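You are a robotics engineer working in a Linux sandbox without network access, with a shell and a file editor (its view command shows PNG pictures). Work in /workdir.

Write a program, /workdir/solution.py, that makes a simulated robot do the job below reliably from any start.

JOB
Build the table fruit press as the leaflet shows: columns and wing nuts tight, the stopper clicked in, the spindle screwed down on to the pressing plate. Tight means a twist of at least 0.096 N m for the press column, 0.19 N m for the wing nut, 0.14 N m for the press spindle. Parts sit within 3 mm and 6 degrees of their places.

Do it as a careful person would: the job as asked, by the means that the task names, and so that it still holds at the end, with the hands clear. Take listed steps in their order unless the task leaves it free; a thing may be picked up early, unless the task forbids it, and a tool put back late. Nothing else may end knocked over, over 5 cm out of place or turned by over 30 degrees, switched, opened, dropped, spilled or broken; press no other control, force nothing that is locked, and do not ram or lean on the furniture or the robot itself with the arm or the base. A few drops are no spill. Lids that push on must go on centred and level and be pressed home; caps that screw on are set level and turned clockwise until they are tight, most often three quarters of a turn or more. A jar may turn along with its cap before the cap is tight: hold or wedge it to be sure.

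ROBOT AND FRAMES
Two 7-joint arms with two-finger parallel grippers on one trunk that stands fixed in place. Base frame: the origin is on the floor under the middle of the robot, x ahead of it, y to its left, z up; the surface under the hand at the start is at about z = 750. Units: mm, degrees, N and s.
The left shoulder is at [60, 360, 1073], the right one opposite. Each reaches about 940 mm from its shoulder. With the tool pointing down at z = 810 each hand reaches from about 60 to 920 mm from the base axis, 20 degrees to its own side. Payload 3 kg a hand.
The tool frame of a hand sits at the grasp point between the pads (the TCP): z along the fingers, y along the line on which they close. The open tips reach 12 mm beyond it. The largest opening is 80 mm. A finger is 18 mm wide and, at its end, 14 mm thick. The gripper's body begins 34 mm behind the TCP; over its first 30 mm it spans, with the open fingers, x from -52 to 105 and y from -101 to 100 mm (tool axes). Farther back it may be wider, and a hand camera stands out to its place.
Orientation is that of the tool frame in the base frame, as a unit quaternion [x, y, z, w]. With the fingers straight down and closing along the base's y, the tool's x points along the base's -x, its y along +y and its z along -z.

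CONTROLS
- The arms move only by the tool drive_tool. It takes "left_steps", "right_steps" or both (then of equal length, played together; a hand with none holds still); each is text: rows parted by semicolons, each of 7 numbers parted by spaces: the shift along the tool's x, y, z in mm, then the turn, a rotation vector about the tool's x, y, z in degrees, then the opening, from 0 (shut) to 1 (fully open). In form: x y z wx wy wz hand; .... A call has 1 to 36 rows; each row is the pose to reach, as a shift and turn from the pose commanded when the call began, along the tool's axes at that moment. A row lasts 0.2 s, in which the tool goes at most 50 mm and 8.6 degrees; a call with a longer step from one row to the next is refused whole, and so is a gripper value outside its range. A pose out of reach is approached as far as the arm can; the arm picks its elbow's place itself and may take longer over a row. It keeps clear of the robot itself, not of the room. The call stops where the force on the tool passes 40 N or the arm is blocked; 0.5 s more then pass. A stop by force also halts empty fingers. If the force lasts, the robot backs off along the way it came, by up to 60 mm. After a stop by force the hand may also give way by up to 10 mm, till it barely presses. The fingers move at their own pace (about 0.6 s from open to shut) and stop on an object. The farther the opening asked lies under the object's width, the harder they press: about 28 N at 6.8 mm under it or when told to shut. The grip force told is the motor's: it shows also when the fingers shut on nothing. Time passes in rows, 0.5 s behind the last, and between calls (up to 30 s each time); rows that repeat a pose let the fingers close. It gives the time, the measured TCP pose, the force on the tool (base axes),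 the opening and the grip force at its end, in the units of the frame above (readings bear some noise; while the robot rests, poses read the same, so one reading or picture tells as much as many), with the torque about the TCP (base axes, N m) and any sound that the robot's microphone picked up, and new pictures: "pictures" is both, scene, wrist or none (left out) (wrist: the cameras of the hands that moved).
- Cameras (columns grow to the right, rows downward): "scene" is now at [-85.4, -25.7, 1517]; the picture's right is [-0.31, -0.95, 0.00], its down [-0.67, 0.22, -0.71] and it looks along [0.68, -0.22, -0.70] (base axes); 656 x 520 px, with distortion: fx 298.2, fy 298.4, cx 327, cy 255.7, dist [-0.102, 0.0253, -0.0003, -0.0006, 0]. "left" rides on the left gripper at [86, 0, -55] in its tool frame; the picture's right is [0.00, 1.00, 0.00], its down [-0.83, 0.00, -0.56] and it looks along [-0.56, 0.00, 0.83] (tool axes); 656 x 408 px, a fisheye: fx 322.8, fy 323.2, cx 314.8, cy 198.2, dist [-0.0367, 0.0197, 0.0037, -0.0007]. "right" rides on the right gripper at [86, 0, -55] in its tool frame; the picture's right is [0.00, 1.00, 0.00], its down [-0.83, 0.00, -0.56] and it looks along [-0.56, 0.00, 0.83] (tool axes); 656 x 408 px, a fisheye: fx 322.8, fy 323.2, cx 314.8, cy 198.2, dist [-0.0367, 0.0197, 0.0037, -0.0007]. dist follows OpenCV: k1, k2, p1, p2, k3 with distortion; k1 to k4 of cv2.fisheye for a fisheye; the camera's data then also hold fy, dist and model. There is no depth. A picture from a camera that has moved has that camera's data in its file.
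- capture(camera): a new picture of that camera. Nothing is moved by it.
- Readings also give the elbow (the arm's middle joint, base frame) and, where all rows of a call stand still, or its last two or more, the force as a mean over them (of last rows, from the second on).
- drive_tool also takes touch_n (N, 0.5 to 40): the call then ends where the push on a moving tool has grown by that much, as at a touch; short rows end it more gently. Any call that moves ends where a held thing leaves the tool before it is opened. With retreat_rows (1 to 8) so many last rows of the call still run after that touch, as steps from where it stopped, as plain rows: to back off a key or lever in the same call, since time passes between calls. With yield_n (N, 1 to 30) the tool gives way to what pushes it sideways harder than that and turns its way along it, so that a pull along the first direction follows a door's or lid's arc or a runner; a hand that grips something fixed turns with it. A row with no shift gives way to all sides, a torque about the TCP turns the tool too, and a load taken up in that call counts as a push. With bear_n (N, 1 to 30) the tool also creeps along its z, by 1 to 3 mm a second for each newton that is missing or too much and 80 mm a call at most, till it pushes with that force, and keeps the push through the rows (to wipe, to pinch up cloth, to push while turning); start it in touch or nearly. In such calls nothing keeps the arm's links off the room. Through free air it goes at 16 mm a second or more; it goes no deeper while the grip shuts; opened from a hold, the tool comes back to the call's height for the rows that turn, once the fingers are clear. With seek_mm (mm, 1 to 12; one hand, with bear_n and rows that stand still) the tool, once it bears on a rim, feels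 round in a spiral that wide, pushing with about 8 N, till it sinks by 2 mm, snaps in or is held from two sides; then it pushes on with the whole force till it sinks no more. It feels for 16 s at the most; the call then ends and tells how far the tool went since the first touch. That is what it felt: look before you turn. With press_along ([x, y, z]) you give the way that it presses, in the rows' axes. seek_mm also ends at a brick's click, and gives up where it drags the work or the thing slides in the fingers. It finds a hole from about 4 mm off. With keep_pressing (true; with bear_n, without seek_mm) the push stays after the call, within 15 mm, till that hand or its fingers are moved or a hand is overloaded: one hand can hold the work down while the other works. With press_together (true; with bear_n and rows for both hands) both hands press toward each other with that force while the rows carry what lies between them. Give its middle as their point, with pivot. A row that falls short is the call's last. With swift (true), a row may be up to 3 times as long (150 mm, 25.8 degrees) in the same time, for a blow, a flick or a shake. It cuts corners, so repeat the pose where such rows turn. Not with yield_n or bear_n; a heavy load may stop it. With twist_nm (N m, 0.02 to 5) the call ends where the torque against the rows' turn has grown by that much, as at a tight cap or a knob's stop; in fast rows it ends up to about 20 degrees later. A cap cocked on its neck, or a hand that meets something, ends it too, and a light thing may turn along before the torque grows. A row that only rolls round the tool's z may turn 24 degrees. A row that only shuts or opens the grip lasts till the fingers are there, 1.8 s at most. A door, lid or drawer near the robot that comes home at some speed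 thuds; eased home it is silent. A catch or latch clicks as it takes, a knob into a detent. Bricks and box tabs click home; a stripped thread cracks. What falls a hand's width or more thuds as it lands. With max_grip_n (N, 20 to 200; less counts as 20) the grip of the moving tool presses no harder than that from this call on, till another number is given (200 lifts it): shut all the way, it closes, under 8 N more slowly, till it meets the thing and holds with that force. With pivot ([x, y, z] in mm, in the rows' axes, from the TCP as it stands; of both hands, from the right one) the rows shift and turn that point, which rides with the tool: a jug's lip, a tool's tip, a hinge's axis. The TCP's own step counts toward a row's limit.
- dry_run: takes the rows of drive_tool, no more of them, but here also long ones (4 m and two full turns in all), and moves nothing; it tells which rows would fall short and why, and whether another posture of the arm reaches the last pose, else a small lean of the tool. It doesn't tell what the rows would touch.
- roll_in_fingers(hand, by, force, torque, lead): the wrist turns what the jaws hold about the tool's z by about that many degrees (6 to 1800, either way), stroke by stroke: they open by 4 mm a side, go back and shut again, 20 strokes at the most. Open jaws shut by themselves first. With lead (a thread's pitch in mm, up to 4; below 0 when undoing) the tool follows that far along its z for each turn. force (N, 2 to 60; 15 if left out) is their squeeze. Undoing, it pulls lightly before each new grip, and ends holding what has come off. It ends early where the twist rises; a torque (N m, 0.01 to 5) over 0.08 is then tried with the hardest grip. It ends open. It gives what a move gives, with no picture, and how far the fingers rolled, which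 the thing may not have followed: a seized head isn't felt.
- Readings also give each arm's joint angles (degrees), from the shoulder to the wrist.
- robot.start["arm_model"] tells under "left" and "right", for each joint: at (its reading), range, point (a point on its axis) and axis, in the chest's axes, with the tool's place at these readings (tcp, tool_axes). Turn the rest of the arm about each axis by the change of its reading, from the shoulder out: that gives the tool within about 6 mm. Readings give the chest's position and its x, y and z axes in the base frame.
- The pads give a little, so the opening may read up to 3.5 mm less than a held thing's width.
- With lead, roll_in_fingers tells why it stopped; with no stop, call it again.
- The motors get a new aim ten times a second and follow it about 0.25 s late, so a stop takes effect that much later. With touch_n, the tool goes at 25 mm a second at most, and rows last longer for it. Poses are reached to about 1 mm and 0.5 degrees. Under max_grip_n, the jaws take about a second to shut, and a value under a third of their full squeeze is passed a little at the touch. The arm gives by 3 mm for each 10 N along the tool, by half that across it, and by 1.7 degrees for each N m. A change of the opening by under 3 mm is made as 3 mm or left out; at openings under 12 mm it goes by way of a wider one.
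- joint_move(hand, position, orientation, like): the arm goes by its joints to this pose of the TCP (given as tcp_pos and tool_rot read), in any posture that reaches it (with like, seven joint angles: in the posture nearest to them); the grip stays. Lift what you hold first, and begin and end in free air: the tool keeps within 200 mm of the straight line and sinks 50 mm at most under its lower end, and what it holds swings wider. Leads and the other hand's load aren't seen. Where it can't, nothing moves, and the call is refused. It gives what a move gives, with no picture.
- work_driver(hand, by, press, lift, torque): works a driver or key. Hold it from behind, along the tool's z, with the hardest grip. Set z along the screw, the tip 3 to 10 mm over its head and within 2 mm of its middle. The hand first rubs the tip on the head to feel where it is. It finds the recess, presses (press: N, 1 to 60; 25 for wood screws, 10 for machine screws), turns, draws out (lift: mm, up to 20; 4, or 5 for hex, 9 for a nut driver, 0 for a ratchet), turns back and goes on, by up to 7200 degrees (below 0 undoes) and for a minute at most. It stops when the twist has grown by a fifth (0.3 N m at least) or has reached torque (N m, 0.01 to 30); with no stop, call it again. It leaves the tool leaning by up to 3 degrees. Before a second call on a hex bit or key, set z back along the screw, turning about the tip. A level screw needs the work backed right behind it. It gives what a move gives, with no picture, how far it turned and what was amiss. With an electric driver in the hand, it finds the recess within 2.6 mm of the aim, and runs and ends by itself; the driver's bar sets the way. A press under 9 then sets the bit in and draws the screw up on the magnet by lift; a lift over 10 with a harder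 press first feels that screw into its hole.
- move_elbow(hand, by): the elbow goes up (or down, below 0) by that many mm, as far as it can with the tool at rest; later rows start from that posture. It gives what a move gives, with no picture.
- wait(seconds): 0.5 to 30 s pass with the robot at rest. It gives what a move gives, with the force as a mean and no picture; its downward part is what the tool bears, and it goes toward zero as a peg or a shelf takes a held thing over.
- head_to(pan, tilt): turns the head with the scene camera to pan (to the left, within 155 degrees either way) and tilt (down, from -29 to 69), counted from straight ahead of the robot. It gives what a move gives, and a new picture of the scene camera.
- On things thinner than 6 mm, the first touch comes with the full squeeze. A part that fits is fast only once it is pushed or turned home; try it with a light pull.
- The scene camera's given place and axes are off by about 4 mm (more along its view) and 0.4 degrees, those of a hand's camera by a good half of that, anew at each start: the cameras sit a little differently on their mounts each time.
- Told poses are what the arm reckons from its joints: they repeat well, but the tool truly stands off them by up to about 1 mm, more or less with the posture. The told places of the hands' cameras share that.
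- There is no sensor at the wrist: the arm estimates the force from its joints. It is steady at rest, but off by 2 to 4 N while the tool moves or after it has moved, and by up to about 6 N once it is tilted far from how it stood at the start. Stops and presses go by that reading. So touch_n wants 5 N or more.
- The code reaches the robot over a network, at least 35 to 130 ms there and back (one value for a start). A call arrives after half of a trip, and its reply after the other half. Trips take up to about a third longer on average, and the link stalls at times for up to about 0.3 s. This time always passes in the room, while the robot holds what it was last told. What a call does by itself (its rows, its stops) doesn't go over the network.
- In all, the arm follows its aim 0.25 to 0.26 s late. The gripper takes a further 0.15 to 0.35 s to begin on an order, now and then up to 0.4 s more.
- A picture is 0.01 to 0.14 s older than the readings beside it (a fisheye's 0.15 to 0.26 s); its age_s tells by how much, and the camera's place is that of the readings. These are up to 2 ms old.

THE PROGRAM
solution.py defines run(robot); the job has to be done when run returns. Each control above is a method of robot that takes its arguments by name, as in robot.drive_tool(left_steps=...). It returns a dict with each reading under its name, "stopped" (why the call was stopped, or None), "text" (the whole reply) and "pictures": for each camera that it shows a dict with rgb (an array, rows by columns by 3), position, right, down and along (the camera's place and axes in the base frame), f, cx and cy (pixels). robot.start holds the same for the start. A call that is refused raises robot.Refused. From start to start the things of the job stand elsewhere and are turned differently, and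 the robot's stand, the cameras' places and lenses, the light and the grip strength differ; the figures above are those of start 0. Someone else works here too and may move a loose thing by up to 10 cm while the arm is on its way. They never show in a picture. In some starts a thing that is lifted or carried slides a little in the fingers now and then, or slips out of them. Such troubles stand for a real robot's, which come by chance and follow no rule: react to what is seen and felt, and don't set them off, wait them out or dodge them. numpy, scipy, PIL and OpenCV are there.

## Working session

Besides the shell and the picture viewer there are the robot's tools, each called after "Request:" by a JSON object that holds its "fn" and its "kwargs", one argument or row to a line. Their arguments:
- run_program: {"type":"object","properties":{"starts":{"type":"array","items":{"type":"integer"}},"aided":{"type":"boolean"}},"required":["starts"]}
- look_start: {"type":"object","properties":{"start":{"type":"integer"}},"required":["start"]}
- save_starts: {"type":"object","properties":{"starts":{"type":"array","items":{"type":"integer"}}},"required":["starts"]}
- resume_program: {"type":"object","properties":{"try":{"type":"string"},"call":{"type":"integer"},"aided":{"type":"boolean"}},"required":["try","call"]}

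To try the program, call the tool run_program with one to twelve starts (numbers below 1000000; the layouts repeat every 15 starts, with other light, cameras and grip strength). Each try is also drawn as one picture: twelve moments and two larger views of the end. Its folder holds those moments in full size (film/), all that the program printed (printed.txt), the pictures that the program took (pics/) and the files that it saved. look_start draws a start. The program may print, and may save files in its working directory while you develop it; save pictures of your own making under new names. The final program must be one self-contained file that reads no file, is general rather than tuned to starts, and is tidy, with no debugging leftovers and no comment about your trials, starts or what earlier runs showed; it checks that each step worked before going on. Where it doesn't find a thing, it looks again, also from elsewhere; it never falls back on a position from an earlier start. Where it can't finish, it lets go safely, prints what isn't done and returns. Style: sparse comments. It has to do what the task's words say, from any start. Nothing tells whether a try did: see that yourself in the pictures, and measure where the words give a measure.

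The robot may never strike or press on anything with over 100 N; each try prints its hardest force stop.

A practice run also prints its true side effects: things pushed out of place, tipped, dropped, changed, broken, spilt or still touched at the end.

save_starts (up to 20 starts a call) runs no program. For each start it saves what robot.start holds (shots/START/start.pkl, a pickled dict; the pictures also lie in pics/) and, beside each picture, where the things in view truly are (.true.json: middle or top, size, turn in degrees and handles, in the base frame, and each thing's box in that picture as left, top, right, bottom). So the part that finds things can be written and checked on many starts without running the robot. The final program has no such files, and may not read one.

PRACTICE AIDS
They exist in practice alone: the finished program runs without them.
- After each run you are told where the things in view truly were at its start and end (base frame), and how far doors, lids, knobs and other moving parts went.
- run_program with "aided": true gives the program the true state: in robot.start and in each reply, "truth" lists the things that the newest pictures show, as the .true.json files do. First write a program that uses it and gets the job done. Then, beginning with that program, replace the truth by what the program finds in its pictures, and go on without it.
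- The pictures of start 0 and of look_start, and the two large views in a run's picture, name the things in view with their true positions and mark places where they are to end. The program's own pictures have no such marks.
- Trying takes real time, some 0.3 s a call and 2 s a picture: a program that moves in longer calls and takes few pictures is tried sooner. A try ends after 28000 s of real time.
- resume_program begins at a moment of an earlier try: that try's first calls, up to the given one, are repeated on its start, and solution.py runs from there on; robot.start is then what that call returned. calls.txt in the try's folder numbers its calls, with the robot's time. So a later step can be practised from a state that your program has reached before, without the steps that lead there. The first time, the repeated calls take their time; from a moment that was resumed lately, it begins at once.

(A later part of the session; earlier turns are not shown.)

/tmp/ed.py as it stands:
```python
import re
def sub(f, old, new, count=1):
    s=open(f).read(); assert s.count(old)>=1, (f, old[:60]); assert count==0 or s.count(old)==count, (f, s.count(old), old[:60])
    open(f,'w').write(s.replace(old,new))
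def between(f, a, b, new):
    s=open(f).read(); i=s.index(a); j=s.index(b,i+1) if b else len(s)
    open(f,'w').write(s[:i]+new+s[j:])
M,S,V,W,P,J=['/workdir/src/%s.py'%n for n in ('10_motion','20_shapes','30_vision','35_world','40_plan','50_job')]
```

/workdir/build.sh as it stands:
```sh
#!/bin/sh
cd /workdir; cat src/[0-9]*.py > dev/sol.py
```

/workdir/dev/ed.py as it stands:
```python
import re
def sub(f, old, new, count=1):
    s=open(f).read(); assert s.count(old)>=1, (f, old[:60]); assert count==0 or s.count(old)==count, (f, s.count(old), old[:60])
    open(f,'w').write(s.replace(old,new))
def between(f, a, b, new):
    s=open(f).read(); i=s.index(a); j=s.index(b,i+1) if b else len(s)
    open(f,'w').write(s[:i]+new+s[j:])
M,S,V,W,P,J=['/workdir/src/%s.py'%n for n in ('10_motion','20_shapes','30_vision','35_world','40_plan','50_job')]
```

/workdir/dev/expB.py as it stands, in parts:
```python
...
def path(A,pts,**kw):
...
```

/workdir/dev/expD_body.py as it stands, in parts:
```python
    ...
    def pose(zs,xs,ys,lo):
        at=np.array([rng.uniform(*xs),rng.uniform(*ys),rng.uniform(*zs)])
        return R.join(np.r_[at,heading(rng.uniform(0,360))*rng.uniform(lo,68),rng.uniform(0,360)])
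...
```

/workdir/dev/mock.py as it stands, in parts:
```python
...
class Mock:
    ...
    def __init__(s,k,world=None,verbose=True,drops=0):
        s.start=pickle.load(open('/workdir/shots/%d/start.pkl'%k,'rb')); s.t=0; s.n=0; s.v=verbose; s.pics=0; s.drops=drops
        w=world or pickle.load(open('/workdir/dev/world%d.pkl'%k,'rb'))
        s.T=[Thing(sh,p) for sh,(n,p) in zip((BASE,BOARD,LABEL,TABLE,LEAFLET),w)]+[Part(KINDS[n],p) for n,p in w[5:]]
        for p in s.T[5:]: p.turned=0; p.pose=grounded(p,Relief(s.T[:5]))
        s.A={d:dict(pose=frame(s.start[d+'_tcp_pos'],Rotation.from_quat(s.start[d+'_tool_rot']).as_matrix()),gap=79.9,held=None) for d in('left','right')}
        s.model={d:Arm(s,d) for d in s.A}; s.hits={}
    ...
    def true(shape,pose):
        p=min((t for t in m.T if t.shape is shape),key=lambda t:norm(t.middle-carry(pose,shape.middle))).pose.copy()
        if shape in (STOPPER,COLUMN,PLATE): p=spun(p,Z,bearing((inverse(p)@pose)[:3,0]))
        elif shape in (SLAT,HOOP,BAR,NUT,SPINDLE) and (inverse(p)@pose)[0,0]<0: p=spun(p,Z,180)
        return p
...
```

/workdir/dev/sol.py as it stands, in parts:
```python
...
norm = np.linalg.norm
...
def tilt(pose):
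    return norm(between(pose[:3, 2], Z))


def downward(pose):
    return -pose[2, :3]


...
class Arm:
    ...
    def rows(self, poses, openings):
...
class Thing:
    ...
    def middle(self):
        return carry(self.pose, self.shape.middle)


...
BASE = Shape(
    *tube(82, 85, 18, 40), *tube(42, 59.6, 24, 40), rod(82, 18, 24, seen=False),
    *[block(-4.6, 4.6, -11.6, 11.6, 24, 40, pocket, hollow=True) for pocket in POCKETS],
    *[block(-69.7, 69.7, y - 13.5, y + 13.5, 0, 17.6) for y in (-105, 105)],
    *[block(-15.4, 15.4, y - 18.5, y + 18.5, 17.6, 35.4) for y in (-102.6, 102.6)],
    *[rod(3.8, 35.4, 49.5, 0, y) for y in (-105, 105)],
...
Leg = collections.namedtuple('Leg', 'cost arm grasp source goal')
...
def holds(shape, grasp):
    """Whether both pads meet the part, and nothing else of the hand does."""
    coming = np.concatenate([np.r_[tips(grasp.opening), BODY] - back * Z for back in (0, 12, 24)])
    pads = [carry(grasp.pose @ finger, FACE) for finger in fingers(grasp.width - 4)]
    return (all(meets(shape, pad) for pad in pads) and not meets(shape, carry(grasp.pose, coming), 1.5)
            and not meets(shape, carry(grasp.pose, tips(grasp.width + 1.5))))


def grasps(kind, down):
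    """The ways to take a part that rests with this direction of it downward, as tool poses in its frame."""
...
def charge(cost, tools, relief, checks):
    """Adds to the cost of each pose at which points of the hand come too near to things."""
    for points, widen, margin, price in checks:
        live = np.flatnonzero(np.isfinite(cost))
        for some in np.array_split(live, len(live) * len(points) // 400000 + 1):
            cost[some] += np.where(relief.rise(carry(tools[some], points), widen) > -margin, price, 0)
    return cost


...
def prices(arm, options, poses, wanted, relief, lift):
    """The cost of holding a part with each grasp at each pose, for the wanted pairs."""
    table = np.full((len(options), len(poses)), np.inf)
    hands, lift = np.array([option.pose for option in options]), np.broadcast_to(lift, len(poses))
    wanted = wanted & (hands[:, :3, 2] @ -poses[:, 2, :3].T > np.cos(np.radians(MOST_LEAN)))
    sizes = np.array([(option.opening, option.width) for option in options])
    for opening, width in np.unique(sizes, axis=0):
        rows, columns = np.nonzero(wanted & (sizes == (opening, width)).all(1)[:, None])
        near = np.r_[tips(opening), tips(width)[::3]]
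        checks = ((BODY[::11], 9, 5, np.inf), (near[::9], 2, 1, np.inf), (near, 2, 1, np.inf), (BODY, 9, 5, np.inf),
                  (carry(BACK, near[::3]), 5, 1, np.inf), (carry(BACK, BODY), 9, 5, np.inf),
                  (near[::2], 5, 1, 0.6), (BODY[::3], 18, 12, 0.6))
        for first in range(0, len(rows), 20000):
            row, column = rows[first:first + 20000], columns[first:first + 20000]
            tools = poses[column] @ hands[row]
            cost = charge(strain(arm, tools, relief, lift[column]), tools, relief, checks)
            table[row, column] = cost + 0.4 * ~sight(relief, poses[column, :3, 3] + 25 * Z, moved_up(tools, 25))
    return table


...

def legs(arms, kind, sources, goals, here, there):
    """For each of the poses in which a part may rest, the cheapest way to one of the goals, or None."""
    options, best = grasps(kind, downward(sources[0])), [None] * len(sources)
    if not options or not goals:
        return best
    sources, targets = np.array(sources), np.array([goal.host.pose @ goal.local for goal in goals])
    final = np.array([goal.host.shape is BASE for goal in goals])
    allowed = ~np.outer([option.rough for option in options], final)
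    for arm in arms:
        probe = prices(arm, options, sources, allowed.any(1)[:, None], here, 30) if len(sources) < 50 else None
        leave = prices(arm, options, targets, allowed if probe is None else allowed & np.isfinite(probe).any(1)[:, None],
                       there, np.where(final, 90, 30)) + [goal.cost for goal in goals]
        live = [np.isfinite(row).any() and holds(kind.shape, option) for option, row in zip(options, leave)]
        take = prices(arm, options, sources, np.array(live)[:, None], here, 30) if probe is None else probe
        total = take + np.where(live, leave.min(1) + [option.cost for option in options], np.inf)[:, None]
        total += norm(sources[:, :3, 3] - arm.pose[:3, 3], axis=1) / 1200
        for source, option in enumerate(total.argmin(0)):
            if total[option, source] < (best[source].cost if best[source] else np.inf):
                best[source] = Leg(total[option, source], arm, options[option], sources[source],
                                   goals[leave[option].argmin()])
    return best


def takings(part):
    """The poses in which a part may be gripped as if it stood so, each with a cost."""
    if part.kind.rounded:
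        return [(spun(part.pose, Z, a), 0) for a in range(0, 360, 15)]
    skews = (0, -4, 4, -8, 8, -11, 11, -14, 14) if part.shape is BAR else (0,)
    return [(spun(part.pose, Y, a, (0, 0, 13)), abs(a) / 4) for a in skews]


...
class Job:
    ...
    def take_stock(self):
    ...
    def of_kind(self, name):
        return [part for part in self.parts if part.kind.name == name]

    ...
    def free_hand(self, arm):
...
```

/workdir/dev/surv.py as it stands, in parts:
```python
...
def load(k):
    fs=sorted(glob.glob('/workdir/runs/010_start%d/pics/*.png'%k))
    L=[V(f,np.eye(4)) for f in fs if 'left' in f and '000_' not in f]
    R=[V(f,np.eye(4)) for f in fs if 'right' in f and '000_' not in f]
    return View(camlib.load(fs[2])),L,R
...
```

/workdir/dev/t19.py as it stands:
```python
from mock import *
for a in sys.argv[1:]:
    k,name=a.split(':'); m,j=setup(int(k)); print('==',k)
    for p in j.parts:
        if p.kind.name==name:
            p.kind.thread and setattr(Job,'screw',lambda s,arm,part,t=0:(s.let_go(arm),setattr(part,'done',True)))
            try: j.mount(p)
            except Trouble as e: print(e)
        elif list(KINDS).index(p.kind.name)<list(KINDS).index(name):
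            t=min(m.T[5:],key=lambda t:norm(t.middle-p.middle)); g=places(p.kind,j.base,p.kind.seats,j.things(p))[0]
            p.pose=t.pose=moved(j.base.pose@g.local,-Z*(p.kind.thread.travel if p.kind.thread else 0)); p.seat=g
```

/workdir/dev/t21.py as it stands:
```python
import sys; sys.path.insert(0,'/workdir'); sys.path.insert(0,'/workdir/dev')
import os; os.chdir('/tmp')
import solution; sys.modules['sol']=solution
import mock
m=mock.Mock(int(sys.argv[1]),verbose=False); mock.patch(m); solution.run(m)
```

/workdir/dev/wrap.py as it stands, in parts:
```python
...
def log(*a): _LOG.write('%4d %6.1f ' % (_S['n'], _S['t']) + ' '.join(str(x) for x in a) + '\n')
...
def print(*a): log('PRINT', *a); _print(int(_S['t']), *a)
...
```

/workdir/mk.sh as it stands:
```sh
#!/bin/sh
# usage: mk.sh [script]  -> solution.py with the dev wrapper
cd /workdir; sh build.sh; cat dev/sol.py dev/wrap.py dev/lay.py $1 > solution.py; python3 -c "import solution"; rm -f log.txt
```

```bash
cd /workdir; cat > /tmp/e6.py <<'EOF'
import sys; sys.path.insert(0,'/workdir/dev')
from ed import *
between(P,"def legs(","def takings(",'''def legs(arms, kind, sources, goals, here, there):
    """For each of the poses in which a part may rest, the cheapest way to one of the goals, or None."""
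    every, best = grasps(kind, downward(sources[0])) if goals else [], [None] * len(sources)
    sources, targets = np.array(sources), np.array([goal.host.pose @ goal.local for goal in goals])
    final = np.array([goal.host.shape is BASE for goal in goals])
    for arm, first in itertools.product(arms, range(0, len(every), 300)):
        options = every[first:first + 300]
        allowed = ~np.outer([option.rough for option in options], final)
        probe = prices(arm, options, sources, allowed.any(1)[:, None], here, 30) if len(sources) < 50 else None
        leave = prices(arm, options, targets, allowed if probe is None else allowed & np.isfinite(probe).any(1)[:, None],
                       there, np.where(final, 90, 30)) + [goal.cost for goal in goals]
        live = [np.isfinite(row).any() and holds(kind.shape, option) for option, row in zip(options, leave)]
        take = prices(arm, options, sources, np.array(live)[:, None], here, 30) if probe is None else probe
        total = take + np.where(live, leave.min(1) + [option.cost for option in options], np.inf)[:, None]
        total += norm(sources[:, :3, 3] - arm.pose[:3, 3], axis=1) / 1200
        for source, option in enumerate(total.argmin(0)):
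            if total[option, source] < (best[source].cost if best[source] else np.inf):
                best[source] = Leg(total[option, source], arm, options[option], sources[source],
                                   goals[leave[option].argmin()])
    return best


''')
sub(P,"len(live) * len(points) // 400000 + 1","len(live) * len(points) // 100000 + 1")
sub(P,"for first in range(0, len(rows), 20000):\n            row, column = rows[first:first + 20000], columns[first:first + 20000]","for first in range(0, len(rows), 5000):\n            row, column = rows[first:first + 5000], columns[first:first + 5000]")
EOF
python3 /tmp/e6.py; sh build.sh; cd dev; python3 t19.py 7:nut | cut -c1-130;  python3 -m cProfile -o /tmp/p.out mock.py 3 | grep -v " slat \| column "|cut -c1-130; python3 -c "
import pstats; pstats.Stats('/tmp/p.out').sort_stats('tottime').print_stats(8)" | tail -12 | cut -c1-150
```

```text
== 7
  46 nut     r c0.2   [ 683 -332  775] lean 0 yaw 125 -> seat[629  45 933] lean 0 yaw  75 grip[ 0.  0. 14.] o12 0.2s
  66 nut     r c21.9 R [ 466 -405  763] lean 3 yaw  19 -> spot[ 504 -551  763] lean 3 yaw  22 grip[0. 7. 9.] o12 7.1s
  87 nut     r c14.3 R [ 502 -552  765] lean49 yaw  30 -> spot[ 547 -453  778] lean51 yaw -60 grip[-0. 10. 10.] o12 9.2s
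 110 nut     r c0.1   [ 542 -444  775] lean 0 yaw  30 -> seat[ 629 -164  933] lean 0 yaw  90 grip[ 0.  0. 14.] o12 0.2s
== layout 3
  47 stopper r c9.2   [ 812 -327  776] lean 4 yaw 125 -> spot[ 497 -621  763] lean 4 yaw  30 grip[-0.  5. 32.] o12 9.9s
  67 stopper r c4.4   [ 496 -622  767] lean41 yaw  30 -> seat[ 566 -160  814] lean45 yaw   0 grip[-0.  8. 34.] o12 0.5s
 417 hoop    l c0.2   [787 193 777] lean 0 yaw -86 -> seat[ 559 -160  870] lean 0 yaw   0 grip[70.  0. 16.] o12 0.6s
 441 plate   r c0.2   [ 747 -505  848] lean 0 yaw  32 -> seat[ 629 -160  872] lean 0 yaw  60 grip[ 0.  0. 87.] o11 0.4s
 460 bar     r c3.2   [779 -87 787] lean 0 yaw  90 -> seat[629 -88 910] lean 0 yaw  90 grip[ 0. 72. 16.] o12 0.6s
 481 nut     r c7.3 R [ 508 -238  783] lean 7 yaw  59 -> spot[ 507 -405  783] lean 7 yaw  22 grip[ 0.  0. 21.] o12 7.2s
 501 nut     r c0.2   [ 507 -405  775] lean 0 yaw 120 -> seat[629 -55 933] lean 0 yaw  75 grip[ 0.  0. 14.] o12 0.3s
 615 nut     r c0.2   [ 557 -320  775] lean 0 yaw  85 -> seat[ 629 -265  933] lean 0 yaw  45 grip[ 0.  0. 14.] o12 0.3s
 728 spindle r c11.5 R [ 725 -364  775] lean 4 yaw -17 -> spot[ 748 -369  775] lean 3 yaw   0 grip[-0.  5. 45.] o12 5.5s
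 748 spindle r c8.0 R [ 747 -369  779] lean26 yaw   0 -> stand[ 612 -456  808] lean60 yaw 105 grip[-0.  9. 46.] o12 0.8s
 767 spindle r c0.1   [ 615 -464  837] lean 0 yaw  15 -> seat[ 629 -160  972] lean 0 yaw  60 grip[ 0.  0. 75.] o12 0.2s
The press is built.
sim 857 calls 478 pics 138 cpu 78 MB 171

   ncalls  tottime  percall  cumtime  percall filename:lineno(function)
   547939   17.438    0.000   17.594    0.000 /workdir/dev/sol.py:53(carry)
  1181207   15.697    0.000   15.697    0.000 {method 'reduce' of 'numpy.ufunc' objects}
    28021    3.090    0.000    3.090    0.000 {method 'take' of 'numpy.ndarray' objects}
   160179    2.340    0.000   15.302    0.000 mock.py:5(depth)
      466    2.306    0.005    2.306    0.005 {dilate}
    84063    2.057    0.000    4.019    0.000 /workdir/dev/sol.py:823(<genexpr>)
    11798    1.651    0.000    6.366    0.001 /workdir/dev/sol.py:138(posture)
    47192    1.618    0.000    1.618    0.000 /workdir/dev/sol.py:145(sloping)
```

```bash
cd /workdir; ls shots; python3 - <<'EOF'
import json,glob
for k in list(range(16))+[30]:
    fs=sorted(glob.glob('shots/%d/pics/*scene*.true.json'%k))
    if not fs: print(k,'none'); continue
    d=json.load(open(fs[0])); ts=d if isinstance(d,list) else d.get('things') or d
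    if k==0: print(ts[0])
    print(k,[(t['name'][:14],[round(x) for x in t['centre']],t.get('tilt')) for t in ts if any(n in t['name'] for n in('hoop','stopper','plate'))])
EOF
```

```text
0
1
10
11
12
13
14
2
3
4
5
6
7
8
9
{'name': 'basket slat', 'centre': [552.0, 162.0, 808.0], 'size': [9.0, 23.0, 85.0], 'yaw': 0.0, 'tilt': 0, 'foot_top_z': [766.0, 851.0], 'box': [197, 284, 212, 303]}
0 [('basket hoop', [763, 124, 771], 0), ('pressing plate', [792, -420, 811], 0), ('drain stopper', [513, -365, 770], 85)]
1 [('basket hoop', [816, 263, 771], 0), ('pressing plate', [699, -492, 807], 15), ('drain stopper', [802, -231, 770], 85)]
2 [('basket hoop', [790, 272, 769], 9), ('pressing plate', [643, -485, 811], 0), ('drain stopper', [725, -318, 770], 85)]
3 [('basket hoop', [792, 123, 771], 0), ('pressing plate', [747, -505, 811], 0), ('drain stopper', [806, -318, 770], 85)]
4 [('basket hoop', [802, 166, 769], 9), ('pressing plate', [720, -584, 811], 0), ('drain stopper', [512, -139, 770], 85)]
5 [('basket hoop', [827, 233, 771], 0), ('pressing plate', [911, -512, 811], 0), ('drain stopper', [751, -529, 770], 85)]
6 [('basket hoop', [782, 284, 769], 9), ('pressing plate', [798, -396, 811], 0), ('drain stopper', [767, -589, 758], 85)]
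7 [('basket hoop', [737, 219, 771], 0), ('pressing plate', [723, -430, 811], 0), ('drain stopper', [722, -283, 770], 85)]
8 [('basket hoop', [727, 159, 771], 0), ('pressing plate', [715, -435, 811], 0), ('drain stopper', [722, -273, 770], 85)]
9 [('basket hoop', [690, 173, 771], 0), ('pressing plate', [650, -592, 807], 15), ('drain stopper', [510, -454, 770], 85)]
10 [('basket hoop', [756, 310, 771], 0), ('pressing plate', [777, -326, 811], 0), ('drain stopper', [473, -429, 758], 85)]
11 [('basket hoop', [825, 237, 771], 11), ('pressing plate', [723, -419, 811], 0), ('drain stopper', [587, -544, 758], 85)]
12 [('basket hoop', [752, 245, 771], 0), ('pressing plate', [793, -280, 811], 0), ('drain stopper', [825, -50, 767], 125)]
13 [('basket hoop', [838, 385, 768], 9), ('pressing plate', [658, -410, 811], 0), ('drain stopper', [516, 66, 758], 85)]
14 [('basket hoop', [829, 198, 771], 0), ('pressing plate', [809, -532, 811], 0), ('drain stopper', [731, -387, 770], 85)]
15 none
30 none
```

```bash
cd /workdir; cat > dev/lay.py <<'EOF'
_LAY={0:(763,124,792,-420),1:(816,263,699,-492),2:(790,272,643,-485),3:(792,123,747,-505),4:(802,166,720,-584),5:(827,233,911,-512),6:(782,284,798,-396),7:(737,219,723,-430),8:(727,159,715,-435),9:(690,173,650,-592),10:(756,310,777,-326),11:(825,237,723,-419),12:(752,245,793,-280),13:(838,385,658,-410),14:(829,198,809,-532)}
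def layout(job):
    h,p=[job.of_kind(n)[0] for n in ('hoop','plate')]
    return min(_LAY,key=lambda k:sum(norm(np.subtract(a,t.middle[:2])) for a,t in ((_LAY[k][:2],h),(_LAY[k][2:],p)) if t.pose is not None))
EOF
cat > dev/scrA.py <<'EOF'
CAP=520
def script(robot):
    job=Job(robot); job.take_stock(); K=job.of_kind; k=layout(job); log('LAYOUT',k); M=lambda ps:[(Job.mount,p) for p in ps]
    if k in (5,7,11,12,13): todo=M(K('stopper'))+[(stage,p) for p in K('nut') if p.pose is None or tilt(p.pose)>30]+[(stage,K('spindle')[0])]+M(K('slat')+K('hoop')+K('plate'))
    elif k in (1,2,4,14): todo=M(K('stopper')+K('slat')+K('hoop')+K('plate'))+[(stage,K('spindle')[0])]+M(K('column'))
    else: todo=M(K('column')+K('plate')+K('bar')+K('nut')[:1]+K('spindle'))
    for f,p in todo:
        try: f(job,p)
        except Exception:
            log(_tb.format_exc()); print(_tb.format_exc()[-200:])
            for a in job.arms: job.free_hand(a)
EOF
sh mk.sh dev/scrA.py; cd dev; python3 t21.py 2 | tail -5; grep -c . /tmp/log.txt; grep -i "error\|PRINT" /tmp/log.txt | head
```

```text
68    HIT reach (392, 3, -164) 1.0 call 36 []
68    HIT reach (403, -3, -164) 1.0 call 36 []
694
  85   68.6 PRINT    HIT reach (392, 3, -164) 1.0 call 36 []
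  85   68.6 PRINT    HIT reach (403, -3, -164) 1.0 call 36 []
```

Request:
{"fn": "run_program", "kwargs": {
  "starts": [15,23,25,16,17,19,29,20,22,26,27,28],
  "aided": true
}}

```text
start 15: the program ran to its end; ended at 523 s after 324 calls; force stops 0; side effects: tp spindle is still touched; picture: runs/014_start15/film.png
truly, at the start (base frame, mm): basket slat middle [552.0, 162.0, 808.0], turned 0.0 degrees; basket slat middle [552.0, 116.0, 808.0], turned 0.0 degrees; basket slat middle [552.0, 70.0, 808.0], turned 0.0 degrees; basket slat middle [552.0, 24.0, 808.0], turned 0.0 degrees; basket slat middle [552.0, -22.0, 808.0], turned 0.0 degrees; basket slat middle [608.0, 162.0, 808.0], turned 0.0 degrees; basket slat middle [608.0, 116.0, 808.0], turned 0.0 degrees; basket slat middle [608.0, 70.0, 808.0], turned 0.0 degrees; basket slat middle [608.0, 24.0, 808.0], turned 0.0 degrees; basket slat middle [608.0, -22.0, 808.0], turned 0.0 degrees; basket hoop middle [763.0, 124.0, 771.0], turned -133.0 degrees; pressing plate middle [792.0, -420.0, 811.0], turned -8.0 degrees; cross bar middle [780.0, -210.0, 783.0], turned -90.0 degrees; drain stopper middle [513.0, -365.0, 770.0], turned -148.0 degrees; press column middle [615.0, -400.0, 825.0], turned -90.0 degrees; press column middle [680.0, -400.0, 825.0], turned -90.0 degrees
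truly, at the end (base frame, mm): basket slat middle [552.0, 162.0, 808.0], turned 0.0 degrees; basket slat middle [552.0, 116.0, 808.0], turned 0.0 degrees; basket slat middle [552.0, 70.0, 808.0], turned 0.0 degrees; basket slat middle [552.0, 24.0, 808.0], turned 0.0 degrees; basket slat middle [552.0, -22.0, 808.0], turned 0.0 degrees; basket slat middle [608.0, 162.0, 808.0], turned 0.0 degrees; basket slat middle [608.0, 116.0, 808.0], turned 0.0 degrees; basket slat middle [608.0, 70.0, 808.0], turned 0.0 degrees; basket slat middle [608.0, 24.0, 808.0], turned 0.0 degrees; basket slat middle [608.0, -22.0, 808.0], turned 0.0 degrees; basket hoop middle [763.0, 124.0, 771.0], turned -133.0 degrees; pressing plate middle [630.0, -211.0, 835.0], turned 22.0 degrees; cross bar middle [631.0, -211.0, 907.0], turned -90.0 degrees; drain stopper middle [512.0, -365.0, 770.0], turned -148.0 degrees; press column middle [630.0, -316.0, 862.0], turned -90.0 degrees; press column middle [630.0, -106.0, 862.0], turned -75.0 degrees
360 nut: the hand was stopped while it turned
501 spindle: it is no longer where it was
523 time cap

start 23: the program ran to its end; ended at 524 s after 308 calls; force stops 0; side effects: none; picture: runs/014_start23/film.png
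truly, at the start (base frame, mm): basket slat middle [552.0, 262.0, 808.0], turned 0.0 degrees; basket slat middle [552.0, 216.0, 808.0], turned 0.0 degrees; basket slat middle [552.0, 170.0, 808.0], turned 0.0 degrees; basket slat middle [552.0, 124.0, 808.0], turned 0.0 degrees; basket slat middle [552.0, 78.0, 808.0], turned 0.0 degrees; basket slat middle [608.0, 262.0, 808.0], turned 0.0 degrees; basket slat middle [608.0, 216.0, 808.0], turned 0.0 degrees; basket slat middle [608.0, 170.0, 808.0], turned 0.0 degrees; basket slat middle [608.0, 124.0, 808.0], turned 0.0 degrees; basket slat middle [608.0, 78.0, 808.0], turned 0.0 degrees; basket hoop middle [727.0, 159.0, 771.0], turned -173.0 degrees; pressing plate middle [715.0, -435.0, 811.0], turned -90.0 degrees; cross bar middle [780.0, -110.0, 783.0], turned -90.0 degrees; drain stopper middle [722.0, -274.0, 770.0], turned 26.0 degrees; press column middle [615.0, -300.0, 825.0], turned -90.0 degrees; press column middle [680.0, -300.0, 825.0], turned -90.0 degrees
truly, at the end (base frame, mm): basket slat middle [552.0, 262.0, 808.0], turned 0.0 degrees; basket slat middle [552.0, 216.0, 808.0], turned 0.0 degrees; basket slat middle [552.0, 170.0, 808.0], turned 0.0 degrees; basket slat middle [552.0, 124.0, 808.0], turned 0.0 degrees; basket slat middle [552.0, 78.0, 808.0], turned 0.0 degrees; basket slat middle [608.0, 262.0, 808.0], turned 0.0 degrees; basket slat middle [608.0, 216.0, 808.0], turned 0.0 degrees; basket slat middle [608.0, 170.0, 808.0], turned 0.0 degrees; basket slat middle [608.0, 124.0, 808.0], turned 0.0 degrees; basket slat middle [608.0, 78.0, 808.0], turned 0.0 degrees; basket hoop middle [727.0, 159.0, 771.0], turned -173.0 degrees; pressing plate middle [630.0, -111.0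, 835.0], turned -62.0 degrees; cross bar middle [630.0, -112.0, 907.0], turned -90.0 degrees; drain stopper middle [722.0, -273.0, 770.0], turned 25.0 degrees; press column middle [630.0, -216.0, 862.0], turned -75.0 degrees; press column middle [629.0, -6.0, 862.0], turned -75.0 degrees
185 column: it does not get tight
248 column: it does not get tight
524 time cap

start 25: the program ran to its end; ended at 532 s after 352 calls; force stops 0; side effects: none; picture: runs/014_start25/film.png
truly, at the start (base frame, mm): basket slat middle [552.0, 312.0, 808.0], turned 0.0 degrees; basket slat middle [552.0, 266.0, 808.0], turned 0.0 degrees; basket slat middle [552.0, 220.0, 808.0], turned 0.0 degrees; basket slat middle [552.0, 174.0, 808.0], turned 0.0 degrees; basket slat middle [552.0, 128.0, 808.0], turned 0.0 degrees; basket slat middle [608.0, 312.0, 808.0], turned 0.0 degrees; basket slat middle [608.0, 266.0, 808.0], turned 0.0 degrees; basket slat middle [608.0, 220.0, 808.0], turned 0.0 degrees; basket slat middle [608.0, 174.0, 808.0], turned 0.0 degrees; basket slat middle [608.0, 128.0, 808.0], turned 0.0 degrees; basket hoop middle [756.0, 310.0, 771.0], turned 47.0 degrees; pressing plate middle [777.0, -326.0, 811.0], turned 8.0 degrees; cross bar middle [780.0, -60.0, 783.0], turned -90.0 degrees; drain stopper middle [473.0, -429.0, 758.0], turned -162.0 degrees; press column middle [615.0, -250.0, 825.0], turned -90.0 degrees; press column middle [680.0, -250.0, 825.0], turned -90.0 degrees
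truly, at the end (base frame, mm): basket slat middle [552.0, 312.0, 808.0], turned 0.0 degrees; basket slat middle [552.0, 266.0, 808.0], turned 0.0 degrees; basket slat middle [552.0, 220.0, 808.0], turned 0.0 degrees; basket slat middle [552.0, 174.0, 808.0], turned 0.0 degrees; basket slat middle [552.0, 128.0, 808.0], turned 0.0 degrees; basket slat middle [608.0, 312.0, 808.0], turned 0.0 degrees; basket slat middle [608.0, 266.0, 808.0], turned 0.0 degrees; basket slat middle [608.0, 220.0, 808.0], turned 0.0 degrees; basket slat middle [608.0, 174.0, 808.0], turned 0.0 degrees; basket slat middle [608.0, 128.0, 808.0], turned 0.0 degrees; basket hoop middle [756.0, 310.0, 771.0], turned 47.0 degrees; pressing plate middle [632.0, -60.0, 835.0], turned 20.0 degrees; cross bar middle [632.0, -60.0, 907.0], turned -90.0 degrees; drain stopper middle [473.0, -429.0, 758.0], turned -162.0 degrees; press column middle [632.0, -165.0, 862.0], turned -75.0 degrees; press column middle [631.0, 45.0, 862.0], turned -75.0 degrees
255 bar: it left the fingers
354 nut: the hand was stopped while it turned
402 nut: the hand was stopped while it turned
532 time cap

start 16: the program ran to its end; ended at 520 s after 477 calls; force stops 0; side effects: tp slat10 is still touched; picture: runs/014_start16/film.png
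truly, at the start (base frame, mm): basket slat middle [552.0, 312.0, 808.0], turned 0.0 degrees; basket slat middle [552.0, 266.0, 808.0], turned 0.0 degrees; basket slat middle [552.0, 220.0, 808.0], turned 0.0 degrees; basket slat middle [552.0, 174.0, 808.0], turned 0.0 degrees; basket slat middle [552.0, 128.0, 808.0], turned 0.0 degrees; basket slat middle [608.0, 312.0, 808.0], turned 0.0 degrees; basket slat middle [608.0, 266.0, 808.0], turned 0.0 degrees; basket slat middle [608.0, 220.0, 808.0], turned 0.0 degrees; basket slat middle [608.0, 174.0, 808.0], turned 0.0 degrees; basket slat middle [608.0, 128.0, 808.0], turned 0.0 degrees; basket hoop middle [816.0, 263.0, 771.0], turned -120.0 degrees; pressing plate middle [699.0, -492.0, 807.0], turned 157.0 degrees; cross bar middle [780.0, -60.0, 783.0], turned -90.0 degrees; drain stopper middle [802.0, -231.0, 770.0], turned -19.0 degrees; press column middle [615.0, -250.0, 825.0], turned -90.0 degrees; press column middle [680.0, -250.0, 825.0], turned -90.0 degrees
truly, at the end (base frame, mm): basket slat middle [680.0, -60.0, 828.0], turned 0.0 degrees; basket slat middle [670.0, -31.0, 828.0], turned 36.0 degrees; basket slat middle [589.0, -31.0, 828.0], turned -36.0 degrees; basket slat middle [615.0, -107.0, 828.0], turned 72.0 degrees; basket slat middle [552.0, 128.0, 808.0], turned 0.0 degrees; basket slat middle [580.0, -60.0, 828.0], turned 0.0 degrees; basket slat middle [670.0, -89.0, 828.0], turned 144.0 degrees; basket slat middle [590.0, -90.0, 828.0], turned 36.0 degrees; basket slat middle [645.0, -13.0, 828.0], turned 72.0 degrees; basket slat middle [608.0, 128.0, 833.0], turned 0.0 degrees; basket hoop middle [816.0, 263.0, 771.0], turned -120.0 degrees; pressing plate middle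 [699.0, -492.0, 807.0], turned 157.0 degrees; cross bar middle [780.0, -60.0, 783.0], turned -90.0 degrees; drain stopper middle [559.0, -60.0, 799.0], turned 167.0 degrees; press column middle [615.0, -250.0, 825.0], turned -90.0 degrees; press column middle [680.0, -250.0, 825.0], turned -90.0 degrees
357 slat: it does not sit right
520 time cap

start 17: the program ran to its end; ended at 521 s after 464 calls; force stops 1, the hardest at 40 N; side effects: none; picture: runs/014_start17/film.png
truly, at the start (base frame, mm): basket slat middle [552.0, 262.0, 808.0], turned 0.0 degrees; basket slat middle [552.0, 216.0, 808.0], turned 0.0 degrees; basket slat middle [552.0, 170.0, 808.0], turned 0.0 degrees; basket slat middle [552.0, 124.0, 808.0], turned 0.0 degrees; basket slat middle [552.0, 78.0, 808.0], turned 0.0 degrees; basket slat middle [608.0, 262.0, 808.0], turned 0.0 degrees; basket slat middle [608.0, 216.0, 808.0], turned 0.0 degrees; basket slat middle [608.0, 170.0, 808.0], turned 0.0 degrees; basket slat middle [608.0, 124.0, 808.0], turned 0.0 degrees; basket slat middle [608.0, 78.0, 808.0], turned 0.0 degrees; basket hoop middle [790.0, 272.0, 769.0], turned -134.0 degrees; pressing plate middle [643.0, -485.0, 811.0], turned -165.0 degrees; cross bar middle [780.0, -110.0, 783.0], turned -90.0 degrees; drain stopper middle [725.0, -318.0, 770.0], turned 26.0 degrees; press column middle [615.0, -300.0, 825.0], turned -90.0 degrees; press column middle [680.0, -300.0, 825.0], turned -90.0 degrees
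truly, at the end (base frame, mm): basket slat middle [670.0, -81.0, 828.0], turned 36.0 degrees; basket slat middle [590.0, -80.0, 828.0], turned -36.0 degrees; basket slat middle [615.0, -157.0, 828.0], turned 72.0 degrees; basket slat middle [680.0, -110.0, 828.0], turned 0.0 degrees; basket slat middle [671.0, -139.0, 828.0], turned -36.0 degrees; basket slat middle [580.0, -110.0, 828.0], turned 0.0 degrees; basket slat middle [590.0, -139.0, 828.0], turned 36.0 degrees; basket slat middle [646.0, -63.0, 828.0], turned 72.0 degrees; basket slat middle [614.0, -62.0, 828.0], turned -72.0 degrees; basket slat middle [645.0, -157.0, 828.0], turned -72.0 degrees; basket hoop middle [631.0, -110.0, 864.0], turned 90.0 degrees; pressing plate middle [631.0, -111.0, 835.0], turned -119.0 degrees; cross bar middle [780.0, -110.0, 783.0], turned -90.0 degrees; drain stopper middle [559.0, -110.0, 799.0], turned 152.0 degrees; press column middle [615.0, -300.0, 825.0], turned -90.0 degrees; press column middle [680.0, -300.0, 825.0], turned -90.0 degrees
520 time cap

start 19: the program ran to its end; ended at 520 s after 429 calls; force stops 0; side effects: tp spindle is still touched; picture: runs/014_start19/film.png
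truly, at the start (base frame, mm): basket slat middle [552.0, 162.0, 808.0], turned 0.0 degrees; basket slat middle [552.0, 116.0, 808.0], turned 0.0 degrees; basket slat middle [552.0, 70.0, 808.0], turned 0.0 degrees; basket slat middle [552.0, 24.0, 808.0], turned 0.0 degrees; basket slat middle [552.0, -22.0, 808.0], turned 0.0 degrees; basket slat middle [608.0, 162.0, 808.0], turned 0.0 degrees; basket slat middle [608.0, 116.0, 808.0], turned 0.0 degrees; basket slat middle [608.0, 70.0, 808.0], turned 0.0 degrees; basket slat middle [608.0, 24.0, 808.0], turned 0.0 degrees; basket slat middle [608.0, -22.0, 808.0], turned 0.0 degrees; basket hoop middle [802.0, 165.0, 769.0], turned -39.0 degrees; pressing plate middle [720.0, -584.0, 811.0], turned 60.0 degrees; cross bar middle [780.0, -210.0, 783.0], turned -90.0 degrees; drain stopper middle [512.0, -139.0, 770.0], turned -137.0 degrees; press column middle [615.0, -400.0, 825.0], turned -90.0 degrees; press column middle [680.0, -400.0, 825.0], turned -90.0 degrees
truly, at the end (base frame, mm): basket slat middle [589.0, -181.0, 828.0], turned -36.0 degrees; basket slat middle [645.0, -163.0, 828.0], turned -108.0 degrees; basket slat middle [680.0, -210.0, 828.0], turned 0.0 degrees; basket slat middle [670.0, -181.0, 828.0], turned 36.0 degrees; basket slat middle [614.0, -258.0, 828.0], turned -108.0 degrees; basket slat middle [580.0, -210.0, 828.0], turned 0.0 degrees; basket slat middle [614.0, -162.0, 828.0], turned -72.0 degrees; basket slat middle [670.0, -239.0, 828.0], turned -35.0 degrees; basket slat middle [645.0, -258.0, 828.0], turned -72.0 degrees; basket slat middle [590.0, -239.0, 828.0], turned 36.0 degrees; basket hoop middle [631.0, -210.0, 864.0], turned -90.0 degrees; pressing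 plate middle [630.0, -209.0, 835.0], turned 88.0 degrees; cross bar middle [780.0, -210.0, 783.0], turned -90.0 degrees; drain stopper middle [559.0, -210.0, 799.0], turned -165.0 degrees; press column middle [615.0, -400.0, 825.0], turned -90.0 degrees; press column middle [680.0, -400.0, 825.0], turned -90.0 degrees
520 time cap

start 29: the program ran to its end; ended at 521 s after 457 calls; force stops 0; side effects: tp slat10 is still touched; picture: runs/014_start29/film.png
truly, at the start (base frame, mm): basket slat middle [602.0, 212.0, 808.0], turned 0.0 degrees; basket slat middle [602.0, 166.0, 808.0], turned 0.0 degrees; basket slat middle [602.0, 120.0, 808.0], turned 0.0 degrees; basket slat middle [602.0, 74.0, 808.0], turned 0.0 degrees; basket slat middle [602.0, 28.0, 808.0], turned 0.0 degrees; basket slat middle [658.0, 212.0, 808.0], turned 0.0 degrees; basket slat middle [658.0, 166.0, 808.0], turned 0.0 degrees; basket slat middle [658.0, 120.0, 808.0], turned 0.0 degrees; basket slat middle [658.0, 74.0, 808.0], turned 0.0 degrees; basket slat middle [658.0, 28.0, 808.0], turned 0.0 degrees; basket hoop middle [829.0, 198.0, 771.0], turned 163.0 degrees; pressing plate middle [809.0, -532.0, 811.0], turned 23.0 degrees; cross bar middle [830.0, -160.0, 783.0], turned -90.0 degrees; drain stopper middle [731.0, -388.0, 770.0], turned -3.0 degrees; press column middle [665.0, -350.0, 825.0], turned -90.0 degrees; press column middle [730.0, -350.0, 825.0], turned -90.0 degrees
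truly, at the end (base frame, mm): basket slat middle [640.0, -131.0, 828.0], turned -36.0 degrees; basket slat middle [640.0, -190.0, 828.0], turned 36.0 degrees; basket slat middle [721.0, -189.0, 828.0], turned -36.0 degrees; basket slat middle [696.0, -208.0, 828.0], turned -72.0 degrees; basket slat middle [602.0, 28.0, 808.0], turned 0.0 degrees; basket slat middle [631.0, -160.0, 828.0], turned 0.0 degrees; basket slat middle [665.0, -112.0, 828.0], turned -72.0 degrees; basket slat middle [727.0, -123.0, 813.0], turned 70.0 degrees; basket slat middle [731.0, -160.0, 828.0], turned 0.0 degrees; basket slat middle [659.0, 28.0, 809.0], turned 0.0 degrees; basket hoop middle [829.0, 198.0, 771.0], turned 163.0 degrees; pressing plate middle [809.0, -532.0, 811.0], turned 23.0 degrees; cross bar middle [830.0, -160.0, 783.0], turned -90.0 degrees; drain stopper middle [610.0, -160.0, 799.0], turned 15.0 degrees; press column middle [665.0, -350.0, 825.0], turned -90.0 degrees; press column middle [590.0, -430.0, 825.0], turned -105.0 degrees
154 stopper: it is no longer where it was
321 slat: it does not sit right
336 slat: no hand gets at it
345 slat: no hand gets at it
356 slat: no hand gets at it
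368 slat: no hand gets at it
379 slat: no hand gets at it
390 slat: no hand gets at it
400 slat: no hand gets at it
411 slat: no hand gets at it
422 slat: no hand gets at it
434 slat: no hand gets at it
445 slat: no hand gets at it
452                             ~^^^^^^^^^^^^
  File "solution.py", line 1734, in mount
    raise Trouble('the %s could not be mounted' % part.kind.name)
<run_path>.Trouble: the slat could not be mounted

520 time cap

start 20: the program ran to its end; ended at 521 s after 433 calls; force stops 0; side effects: none; picture: runs/014_start20/film.png
truly, at the start (base frame, mm): basket slat middle [652.0, 212.0, 808.0], turned 0.0 degrees; basket slat middle [652.0, 166.0, 808.0], turned 0.0 degrees; basket slat middle [652.0, 120.0, 808.0], turned 0.0 degrees; basket slat middle [652.0, 74.0, 808.0], turned 0.0 degrees; basket slat middle [652.0, 28.0, 808.0], turned 0.0 degrees; basket slat middle [708.0, 212.0, 808.0], turned 0.0 degrees; basket slat middle [708.0, 166.0, 808.0], turned 0.0 degrees; basket slat middle [708.0, 120.0, 808.0], turned 0.0 degrees; basket slat middle [708.0, 74.0, 808.0], turned 0.0 degrees; basket slat middle [708.0, 28.0, 808.0], turned 0.0 degrees; basket hoop middle [827.0, 233.0, 771.0], turned 142.0 degrees; pressing plate middle [911.0, -512.0, 811.0], turned -164.0 degrees; cross bar middle [880.0, -160.0, 783.0], turned -90.0 degrees; drain stopper middle [751.0, -529.0, 770.0], turned -110.0 degrees; press column middle [715.0, -350.0, 825.0], turned -90.0 degrees; press column middle [780.0, -350.0, 825.0], turned -90.0 degrees
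truly, at the end (base frame, mm): basket slat middle [714.0, -112.0, 828.0], turned -72.0 degrees; basket slat middle [690.0, -189.0, 828.0], turned 36.0 degrees; basket slat middle [690.0, -130.0, 828.0], turned -36.0 degrees; basket slat middle [745.0, -207.0, 828.0], turned -72.0 degrees; basket slat middle [715.0, -207.0, 828.0], turned 72.0 degrees; basket slat middle [680.0, -160.0, 828.0], turned 0.0 degrees; basket slat middle [745.0, -112.0, 828.0], turned -108.0 degrees; basket slat middle [770.0, -189.0, 828.0], turned -36.0 degrees; basket slat middle [780.0, -160.0, 828.0], turned 0.0 degrees; basket slat middle [771.0, -130.0, 828.0], turned 36.0 degrees; basket hoop middle [827.0, 233.0, 771.0], turned 142.0 degrees; pressing plate middle [911.0, -512.0, 811.0], turned -164.0 degrees; cross bar middle [880.0, -160.0, 783.0], turned -90.0 degrees; drain stopper middle [659.0, -160.0, 799.0], turned 120.0 degrees; press column middle [715.0, -350.0, 825.0], turned -90.0 degrees; press column middle [780.0, -350.0, 825.0], turned -90.0 degrees
520 time cap

start 22: the program ran to its end; ended at 524 s after 467 calls; force stops 0; side effects: none; picture: runs/014_start22/film.png
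truly, at the start (base frame, mm): basket slat middle [552.0, 312.0, 808.0], turned 0.0 degrees; basket slat middle [552.0, 266.0, 808.0], turned 0.0 degrees; basket slat middle [552.0, 220.0, 808.0], turned 0.0 degrees; basket slat middle [552.0, 174.0, 808.0], turned 0.0 degrees; basket slat middle [552.0, 128.0, 808.0], turned 0.0 degrees; basket slat middle [608.0, 312.0, 808.0], turned 0.0 degrees; basket slat middle [608.0, 266.0, 808.0], turned 0.0 degrees; basket slat middle [608.0, 220.0, 808.0], turned 0.0 degrees; basket slat middle [608.0, 174.0, 808.0], turned 0.0 degrees; basket slat middle [608.0, 128.0, 808.0], turned 0.0 degrees; basket hoop middle [737.0, 219.0, 771.0], turned -44.0 degrees; pressing plate middle [723.0, -430.0, 811.0], turned -177.0 degrees; cross bar middle [780.0, -60.0, 783.0], turned -90.0 degrees; drain stopper middle [722.0, -283.0, 770.0], turned -7.0 degrees; press column middle [615.0, -250.0, 825.0], turned -90.0 degrees; press column middle [680.0, -250.0, 825.0], turned -90.0 degrees
truly, at the end (base frame, mm): basket slat middle [680.0, -60.0, 828.0], turned 0.0 degrees; basket slat middle [589.0, -31.0, 828.0], turned -36.0 degrees; basket slat middle [646.0, -13.0, 829.0], turned 72.0 degrees; basket slat middle [645.0, -107.0, 828.0], turned -72.0 degrees; basket slat middle [590.0, -89.0, 828.0], turned 36.0 degrees; basket slat middle [580.0, -60.0, 828.0], turned 0.0 degrees; basket slat middle [670.0, -31.0, 829.0], turned 36.0 degrees; basket slat middle [670.0, -89.0, 828.0], turned -36.0 degrees; basket slat middle [615.0, -107.0, 828.0], turned 72.0 degrees; basket slat middle [615.0, -13.0, 829.0], turned -72.0 degrees; basket hoop middle [629.0, -61.0, 865.0], turned 90.0 degrees; pressing plate middle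 [723.0, -430.0, 811.0], turned -177.0 degrees; cross bar middle [780.0, -60.0, 783.0], turned -90.0 degrees; drain stopper middle [559.0, -60.0, 799.0], turned 16.0 degrees; press column middle [615.0, -250.0, 825.0], turned -90.0 degrees; press column middle [680.0, -250.0, 825.0], turned -90.0 degrees
243 spindle: it is no longer where it was
524 time cap

start 26: the program ran to its end; ended at 522 s after 422 calls; force stops 0; side effects: tp slat8 is still touched; picture: runs/014_start26/film.png
truly, at the start (base frame, mm): basket slat middle [552.0, 262.0, 808.0], turned 0.0 degrees; basket slat middle [552.0, 216.0, 808.0], turned 0.0 degrees; basket slat middle [552.0, 170.0, 808.0], turned 0.0 degrees; basket slat middle [552.0, 124.0, 808.0], turned 0.0 degrees; basket slat middle [552.0, 78.0, 808.0], turned 0.0 degrees; basket slat middle [608.0, 262.0, 808.0], turned 0.0 degrees; basket slat middle [608.0, 216.0, 808.0], turned 0.0 degrees; basket slat middle [608.0, 170.0, 808.0], turned 0.0 degrees; basket slat middle [608.0, 124.0, 808.0], turned 0.0 degrees; basket slat middle [608.0, 78.0, 808.0], turned 0.0 degrees; basket hoop middle [825.0, 237.0, 771.0], turned -124.0 degrees; pressing plate middle [723.0, -419.0, 811.0], turned -151.0 degrees; cross bar middle [780.0, -110.0, 783.0], turned -90.0 degrees; drain stopper middle [587.0, -544.0, 758.0], turned -58.0 degrees; press column middle [615.0, -300.0, 825.0], turned -90.0 degrees; press column middle [680.0, -300.0, 825.0], turned -90.0 degrees
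truly, at the end (base frame, mm): basket slat middle [670.0, -81.0, 828.0], turned 36.0 degrees; basket slat middle [589.0, -139.0, 828.0], turned 36.0 degrees; basket slat middle [552.0, 170.0, 808.0], turned 0.0 degrees; basket slat middle [552.0, 124.0, 808.0], turned 0.0 degrees; basket slat middle [552.0, 78.0, 808.0], turned 0.0 degrees; basket slat middle [580.0, -110.0, 828.0], turned 0.0 degrees; basket slat middle [589.0, -80.0, 828.0], turned -36.0 degrees; basket slat middle [645.0, -63.0, 855.0], turned 72.0 degrees; basket slat middle [608.0, 124.0, 808.0], turned 0.0 degrees; basket slat middle [608.0, 78.0, 808.0], turned 0.0 degrees; basket hoop middle [825.0, 237.0, 771.0], turned -124.0 degrees; pressing plate middle [723.0, -419.0, 811.0], turned -151.0 degrees; cross bar middle [780.0, -110.0, 783.0], turned -90.0 degrees; drain stopper middle [559.0, -110.0, 799.0], turned 15.0 degrees; press column middle [615.0, -300.0, 825.0], turned -90.0 degrees; press column middle [680.0, -300.0, 825.0], turned -90.0 degrees
271 spindle: it is no longer where it was
294 spindle: it left the fingers
363 spindle: it left the fingers
521 time cap

start 27: the program ran to its end; ended at 521 s after 411 calls; force stops 0; side effects: tp slat3 is still touched; picture: runs/014_start27/film.png
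truly, at the start (base frame, mm): basket slat middle [552.0, 312.0, 808.0], turned 0.0 degrees; basket slat middle [552.0, 266.0, 808.0], turned 0.0 degrees; basket slat middle [552.0, 220.0, 808.0], turned 0.0 degrees; basket slat middle [552.0, 174.0, 808.0], turned 0.0 degrees; basket slat middle [552.0, 128.0, 808.0], turned 0.0 degrees; basket slat middle [608.0, 312.0, 808.0], turned 0.0 degrees; basket slat middle [608.0, 266.0, 808.0], turned 0.0 degrees; basket slat middle [608.0, 220.0, 808.0], turned 0.0 degrees; basket slat middle [608.0, 174.0, 808.0], turned 0.0 degrees; basket slat middle [608.0, 128.0, 808.0], turned 0.0 degrees; basket hoop middle [752.0, 245.0, 771.0], turned 78.0 degrees; pressing plate middle [793.0, -280.0, 811.0], turned -74.0 degrees; cross bar middle [780.0, -60.0, 783.0], turned -90.0 degrees; drain stopper middle [825.0, -50.0, 767.0], turned 14.0 degrees; press column middle [615.0, -250.0, 825.0], turned -90.0 degrees; press column middle [680.0, -250.0, 825.0], turned -90.0 degrees
truly, at the end (base frame, mm): basket slat middle [680.0, -60.0, 828.0], turned 0.0 degrees; basket slat middle [590.0, -89.0, 828.0], turned 36.0 degrees; basket slat middle [670.0, -89.0, 834.0], turned -36.0 degrees; basket slat middle [552.0, 174.0, 808.0], turned 0.0 degrees; basket slat middle [552.0, 128.0, 808.0], turned 0.0 degrees; basket slat middle [580.0, -60.0, 828.0], turned 0.0 degrees; basket slat middle [671.0, -30.0, 828.0], turned 36.0 degrees; basket slat middle [589.0, -31.0, 828.0], turned -36.0 degrees; basket slat middle [608.0, 174.0, 808.0], turned 0.0 degrees; basket slat middle [608.0, 128.0, 808.0], turned 0.0 degrees; basket hoop middle [752.0, 245.0, 771.0], turned 78.0 degrees; pressing plate middle [793.0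, -280.0, 811.0], turned -74.0 degrees; cross bar middle [780.0, -60.0, 783.0], turned -90.0 degrees; drain stopper middle [559.0, -60.0, 799.0], turned -21.0 degrees; press column middle [615.0, -250.0, 825.0], turned -90.0 degrees; press column middle [680.0, -250.0, 825.0], turned -90.0 degrees
128 stopper: it is no longer where it was
330 slat: it is no longer where it was
425 slat: it is no longer where it was
521 time cap

start 28: the program ran to its end; ended at 522 s after 459 calls; force stops 0; side effects: none; picture: runs/014_start28/film.png
truly, at the start (base frame, mm): basket slat middle [602.0, 362.0, 808.0], turned 0.0 degrees; basket slat middle [602.0, 316.0, 808.0], turned 0.0 degrees; basket slat middle [602.0, 270.0, 808.0], turned 0.0 degrees; basket slat middle [602.0, 224.0, 808.0], turned 0.0 degrees; basket slat middle [602.0, 178.0, 808.0], turned 0.0 degrees; basket slat middle [658.0, 362.0, 808.0], turned 0.0 degrees; basket slat middle [658.0, 316.0, 808.0], turned 0.0 degrees; basket slat middle [658.0, 270.0, 808.0], turned 0.0 degrees; basket slat middle [658.0, 224.0, 808.0], turned 0.0 degrees; basket slat middle [658.0, 178.0, 808.0], turned 0.0 degrees; basket hoop middle [838.0, 385.0, 768.0], turned -88.0 degrees; pressing plate middle [658.0, -410.0, 811.0], turned 10.0 degrees; cross bar middle [830.0, -10.0, 783.0], turned -90.0 degrees; drain stopper middle [516.0, 66.0, 758.0], turned 159.0 degrees; press column middle [665.0, -200.0, 825.0], turned -90.0 degrees; press column middle [730.0, -200.0, 825.0], turned -90.0 degrees
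truly, at the end (base frame, mm): basket slat middle [730.0, -10.0, 828.0], turned 0.0 degrees; basket slat middle [720.0, -40.0, 828.0], turned -36.0 degrees; basket slat middle [640.0, 19.0, 829.0], turned -36.0 degrees; basket slat middle [665.0, -57.0, 828.0], turned 72.0 degrees; basket slat middle [695.0, -57.0, 828.0], turned -72.0 degrees; basket slat middle [631.0, -10.0, 829.0], turned -1.0 degrees; basket slat middle [721.0, 19.0, 828.0], turned 36.0 degrees; basket slat middle [640.0, -40.0, 828.0], turned 36.0 degrees; basket slat middle [696.0, 37.0, 828.0], turned 72.0 degrees; basket slat middle [664.0, 37.0, 829.0], turned -71.0 degrees; basket hoop middle [682.0, -11.0, 865.0], turned -90.0 degrees; pressing plate middle [658.0, -410.0, 811.0], turned 10.0 degrees; cross bar middle [830.0, -10.0, 783.0], turned -90.0 degrees; drain stopper middle [609.0, -10.0, 799.0], turned -136.0 degrees; press column middle [665.0, -200.0, 825.0], turned -90.0 degrees; press column middle [730.0, -200.0, 825.0], turned -90.0 degrees
204 spindle: it is no longer where it was
521 time cap
```

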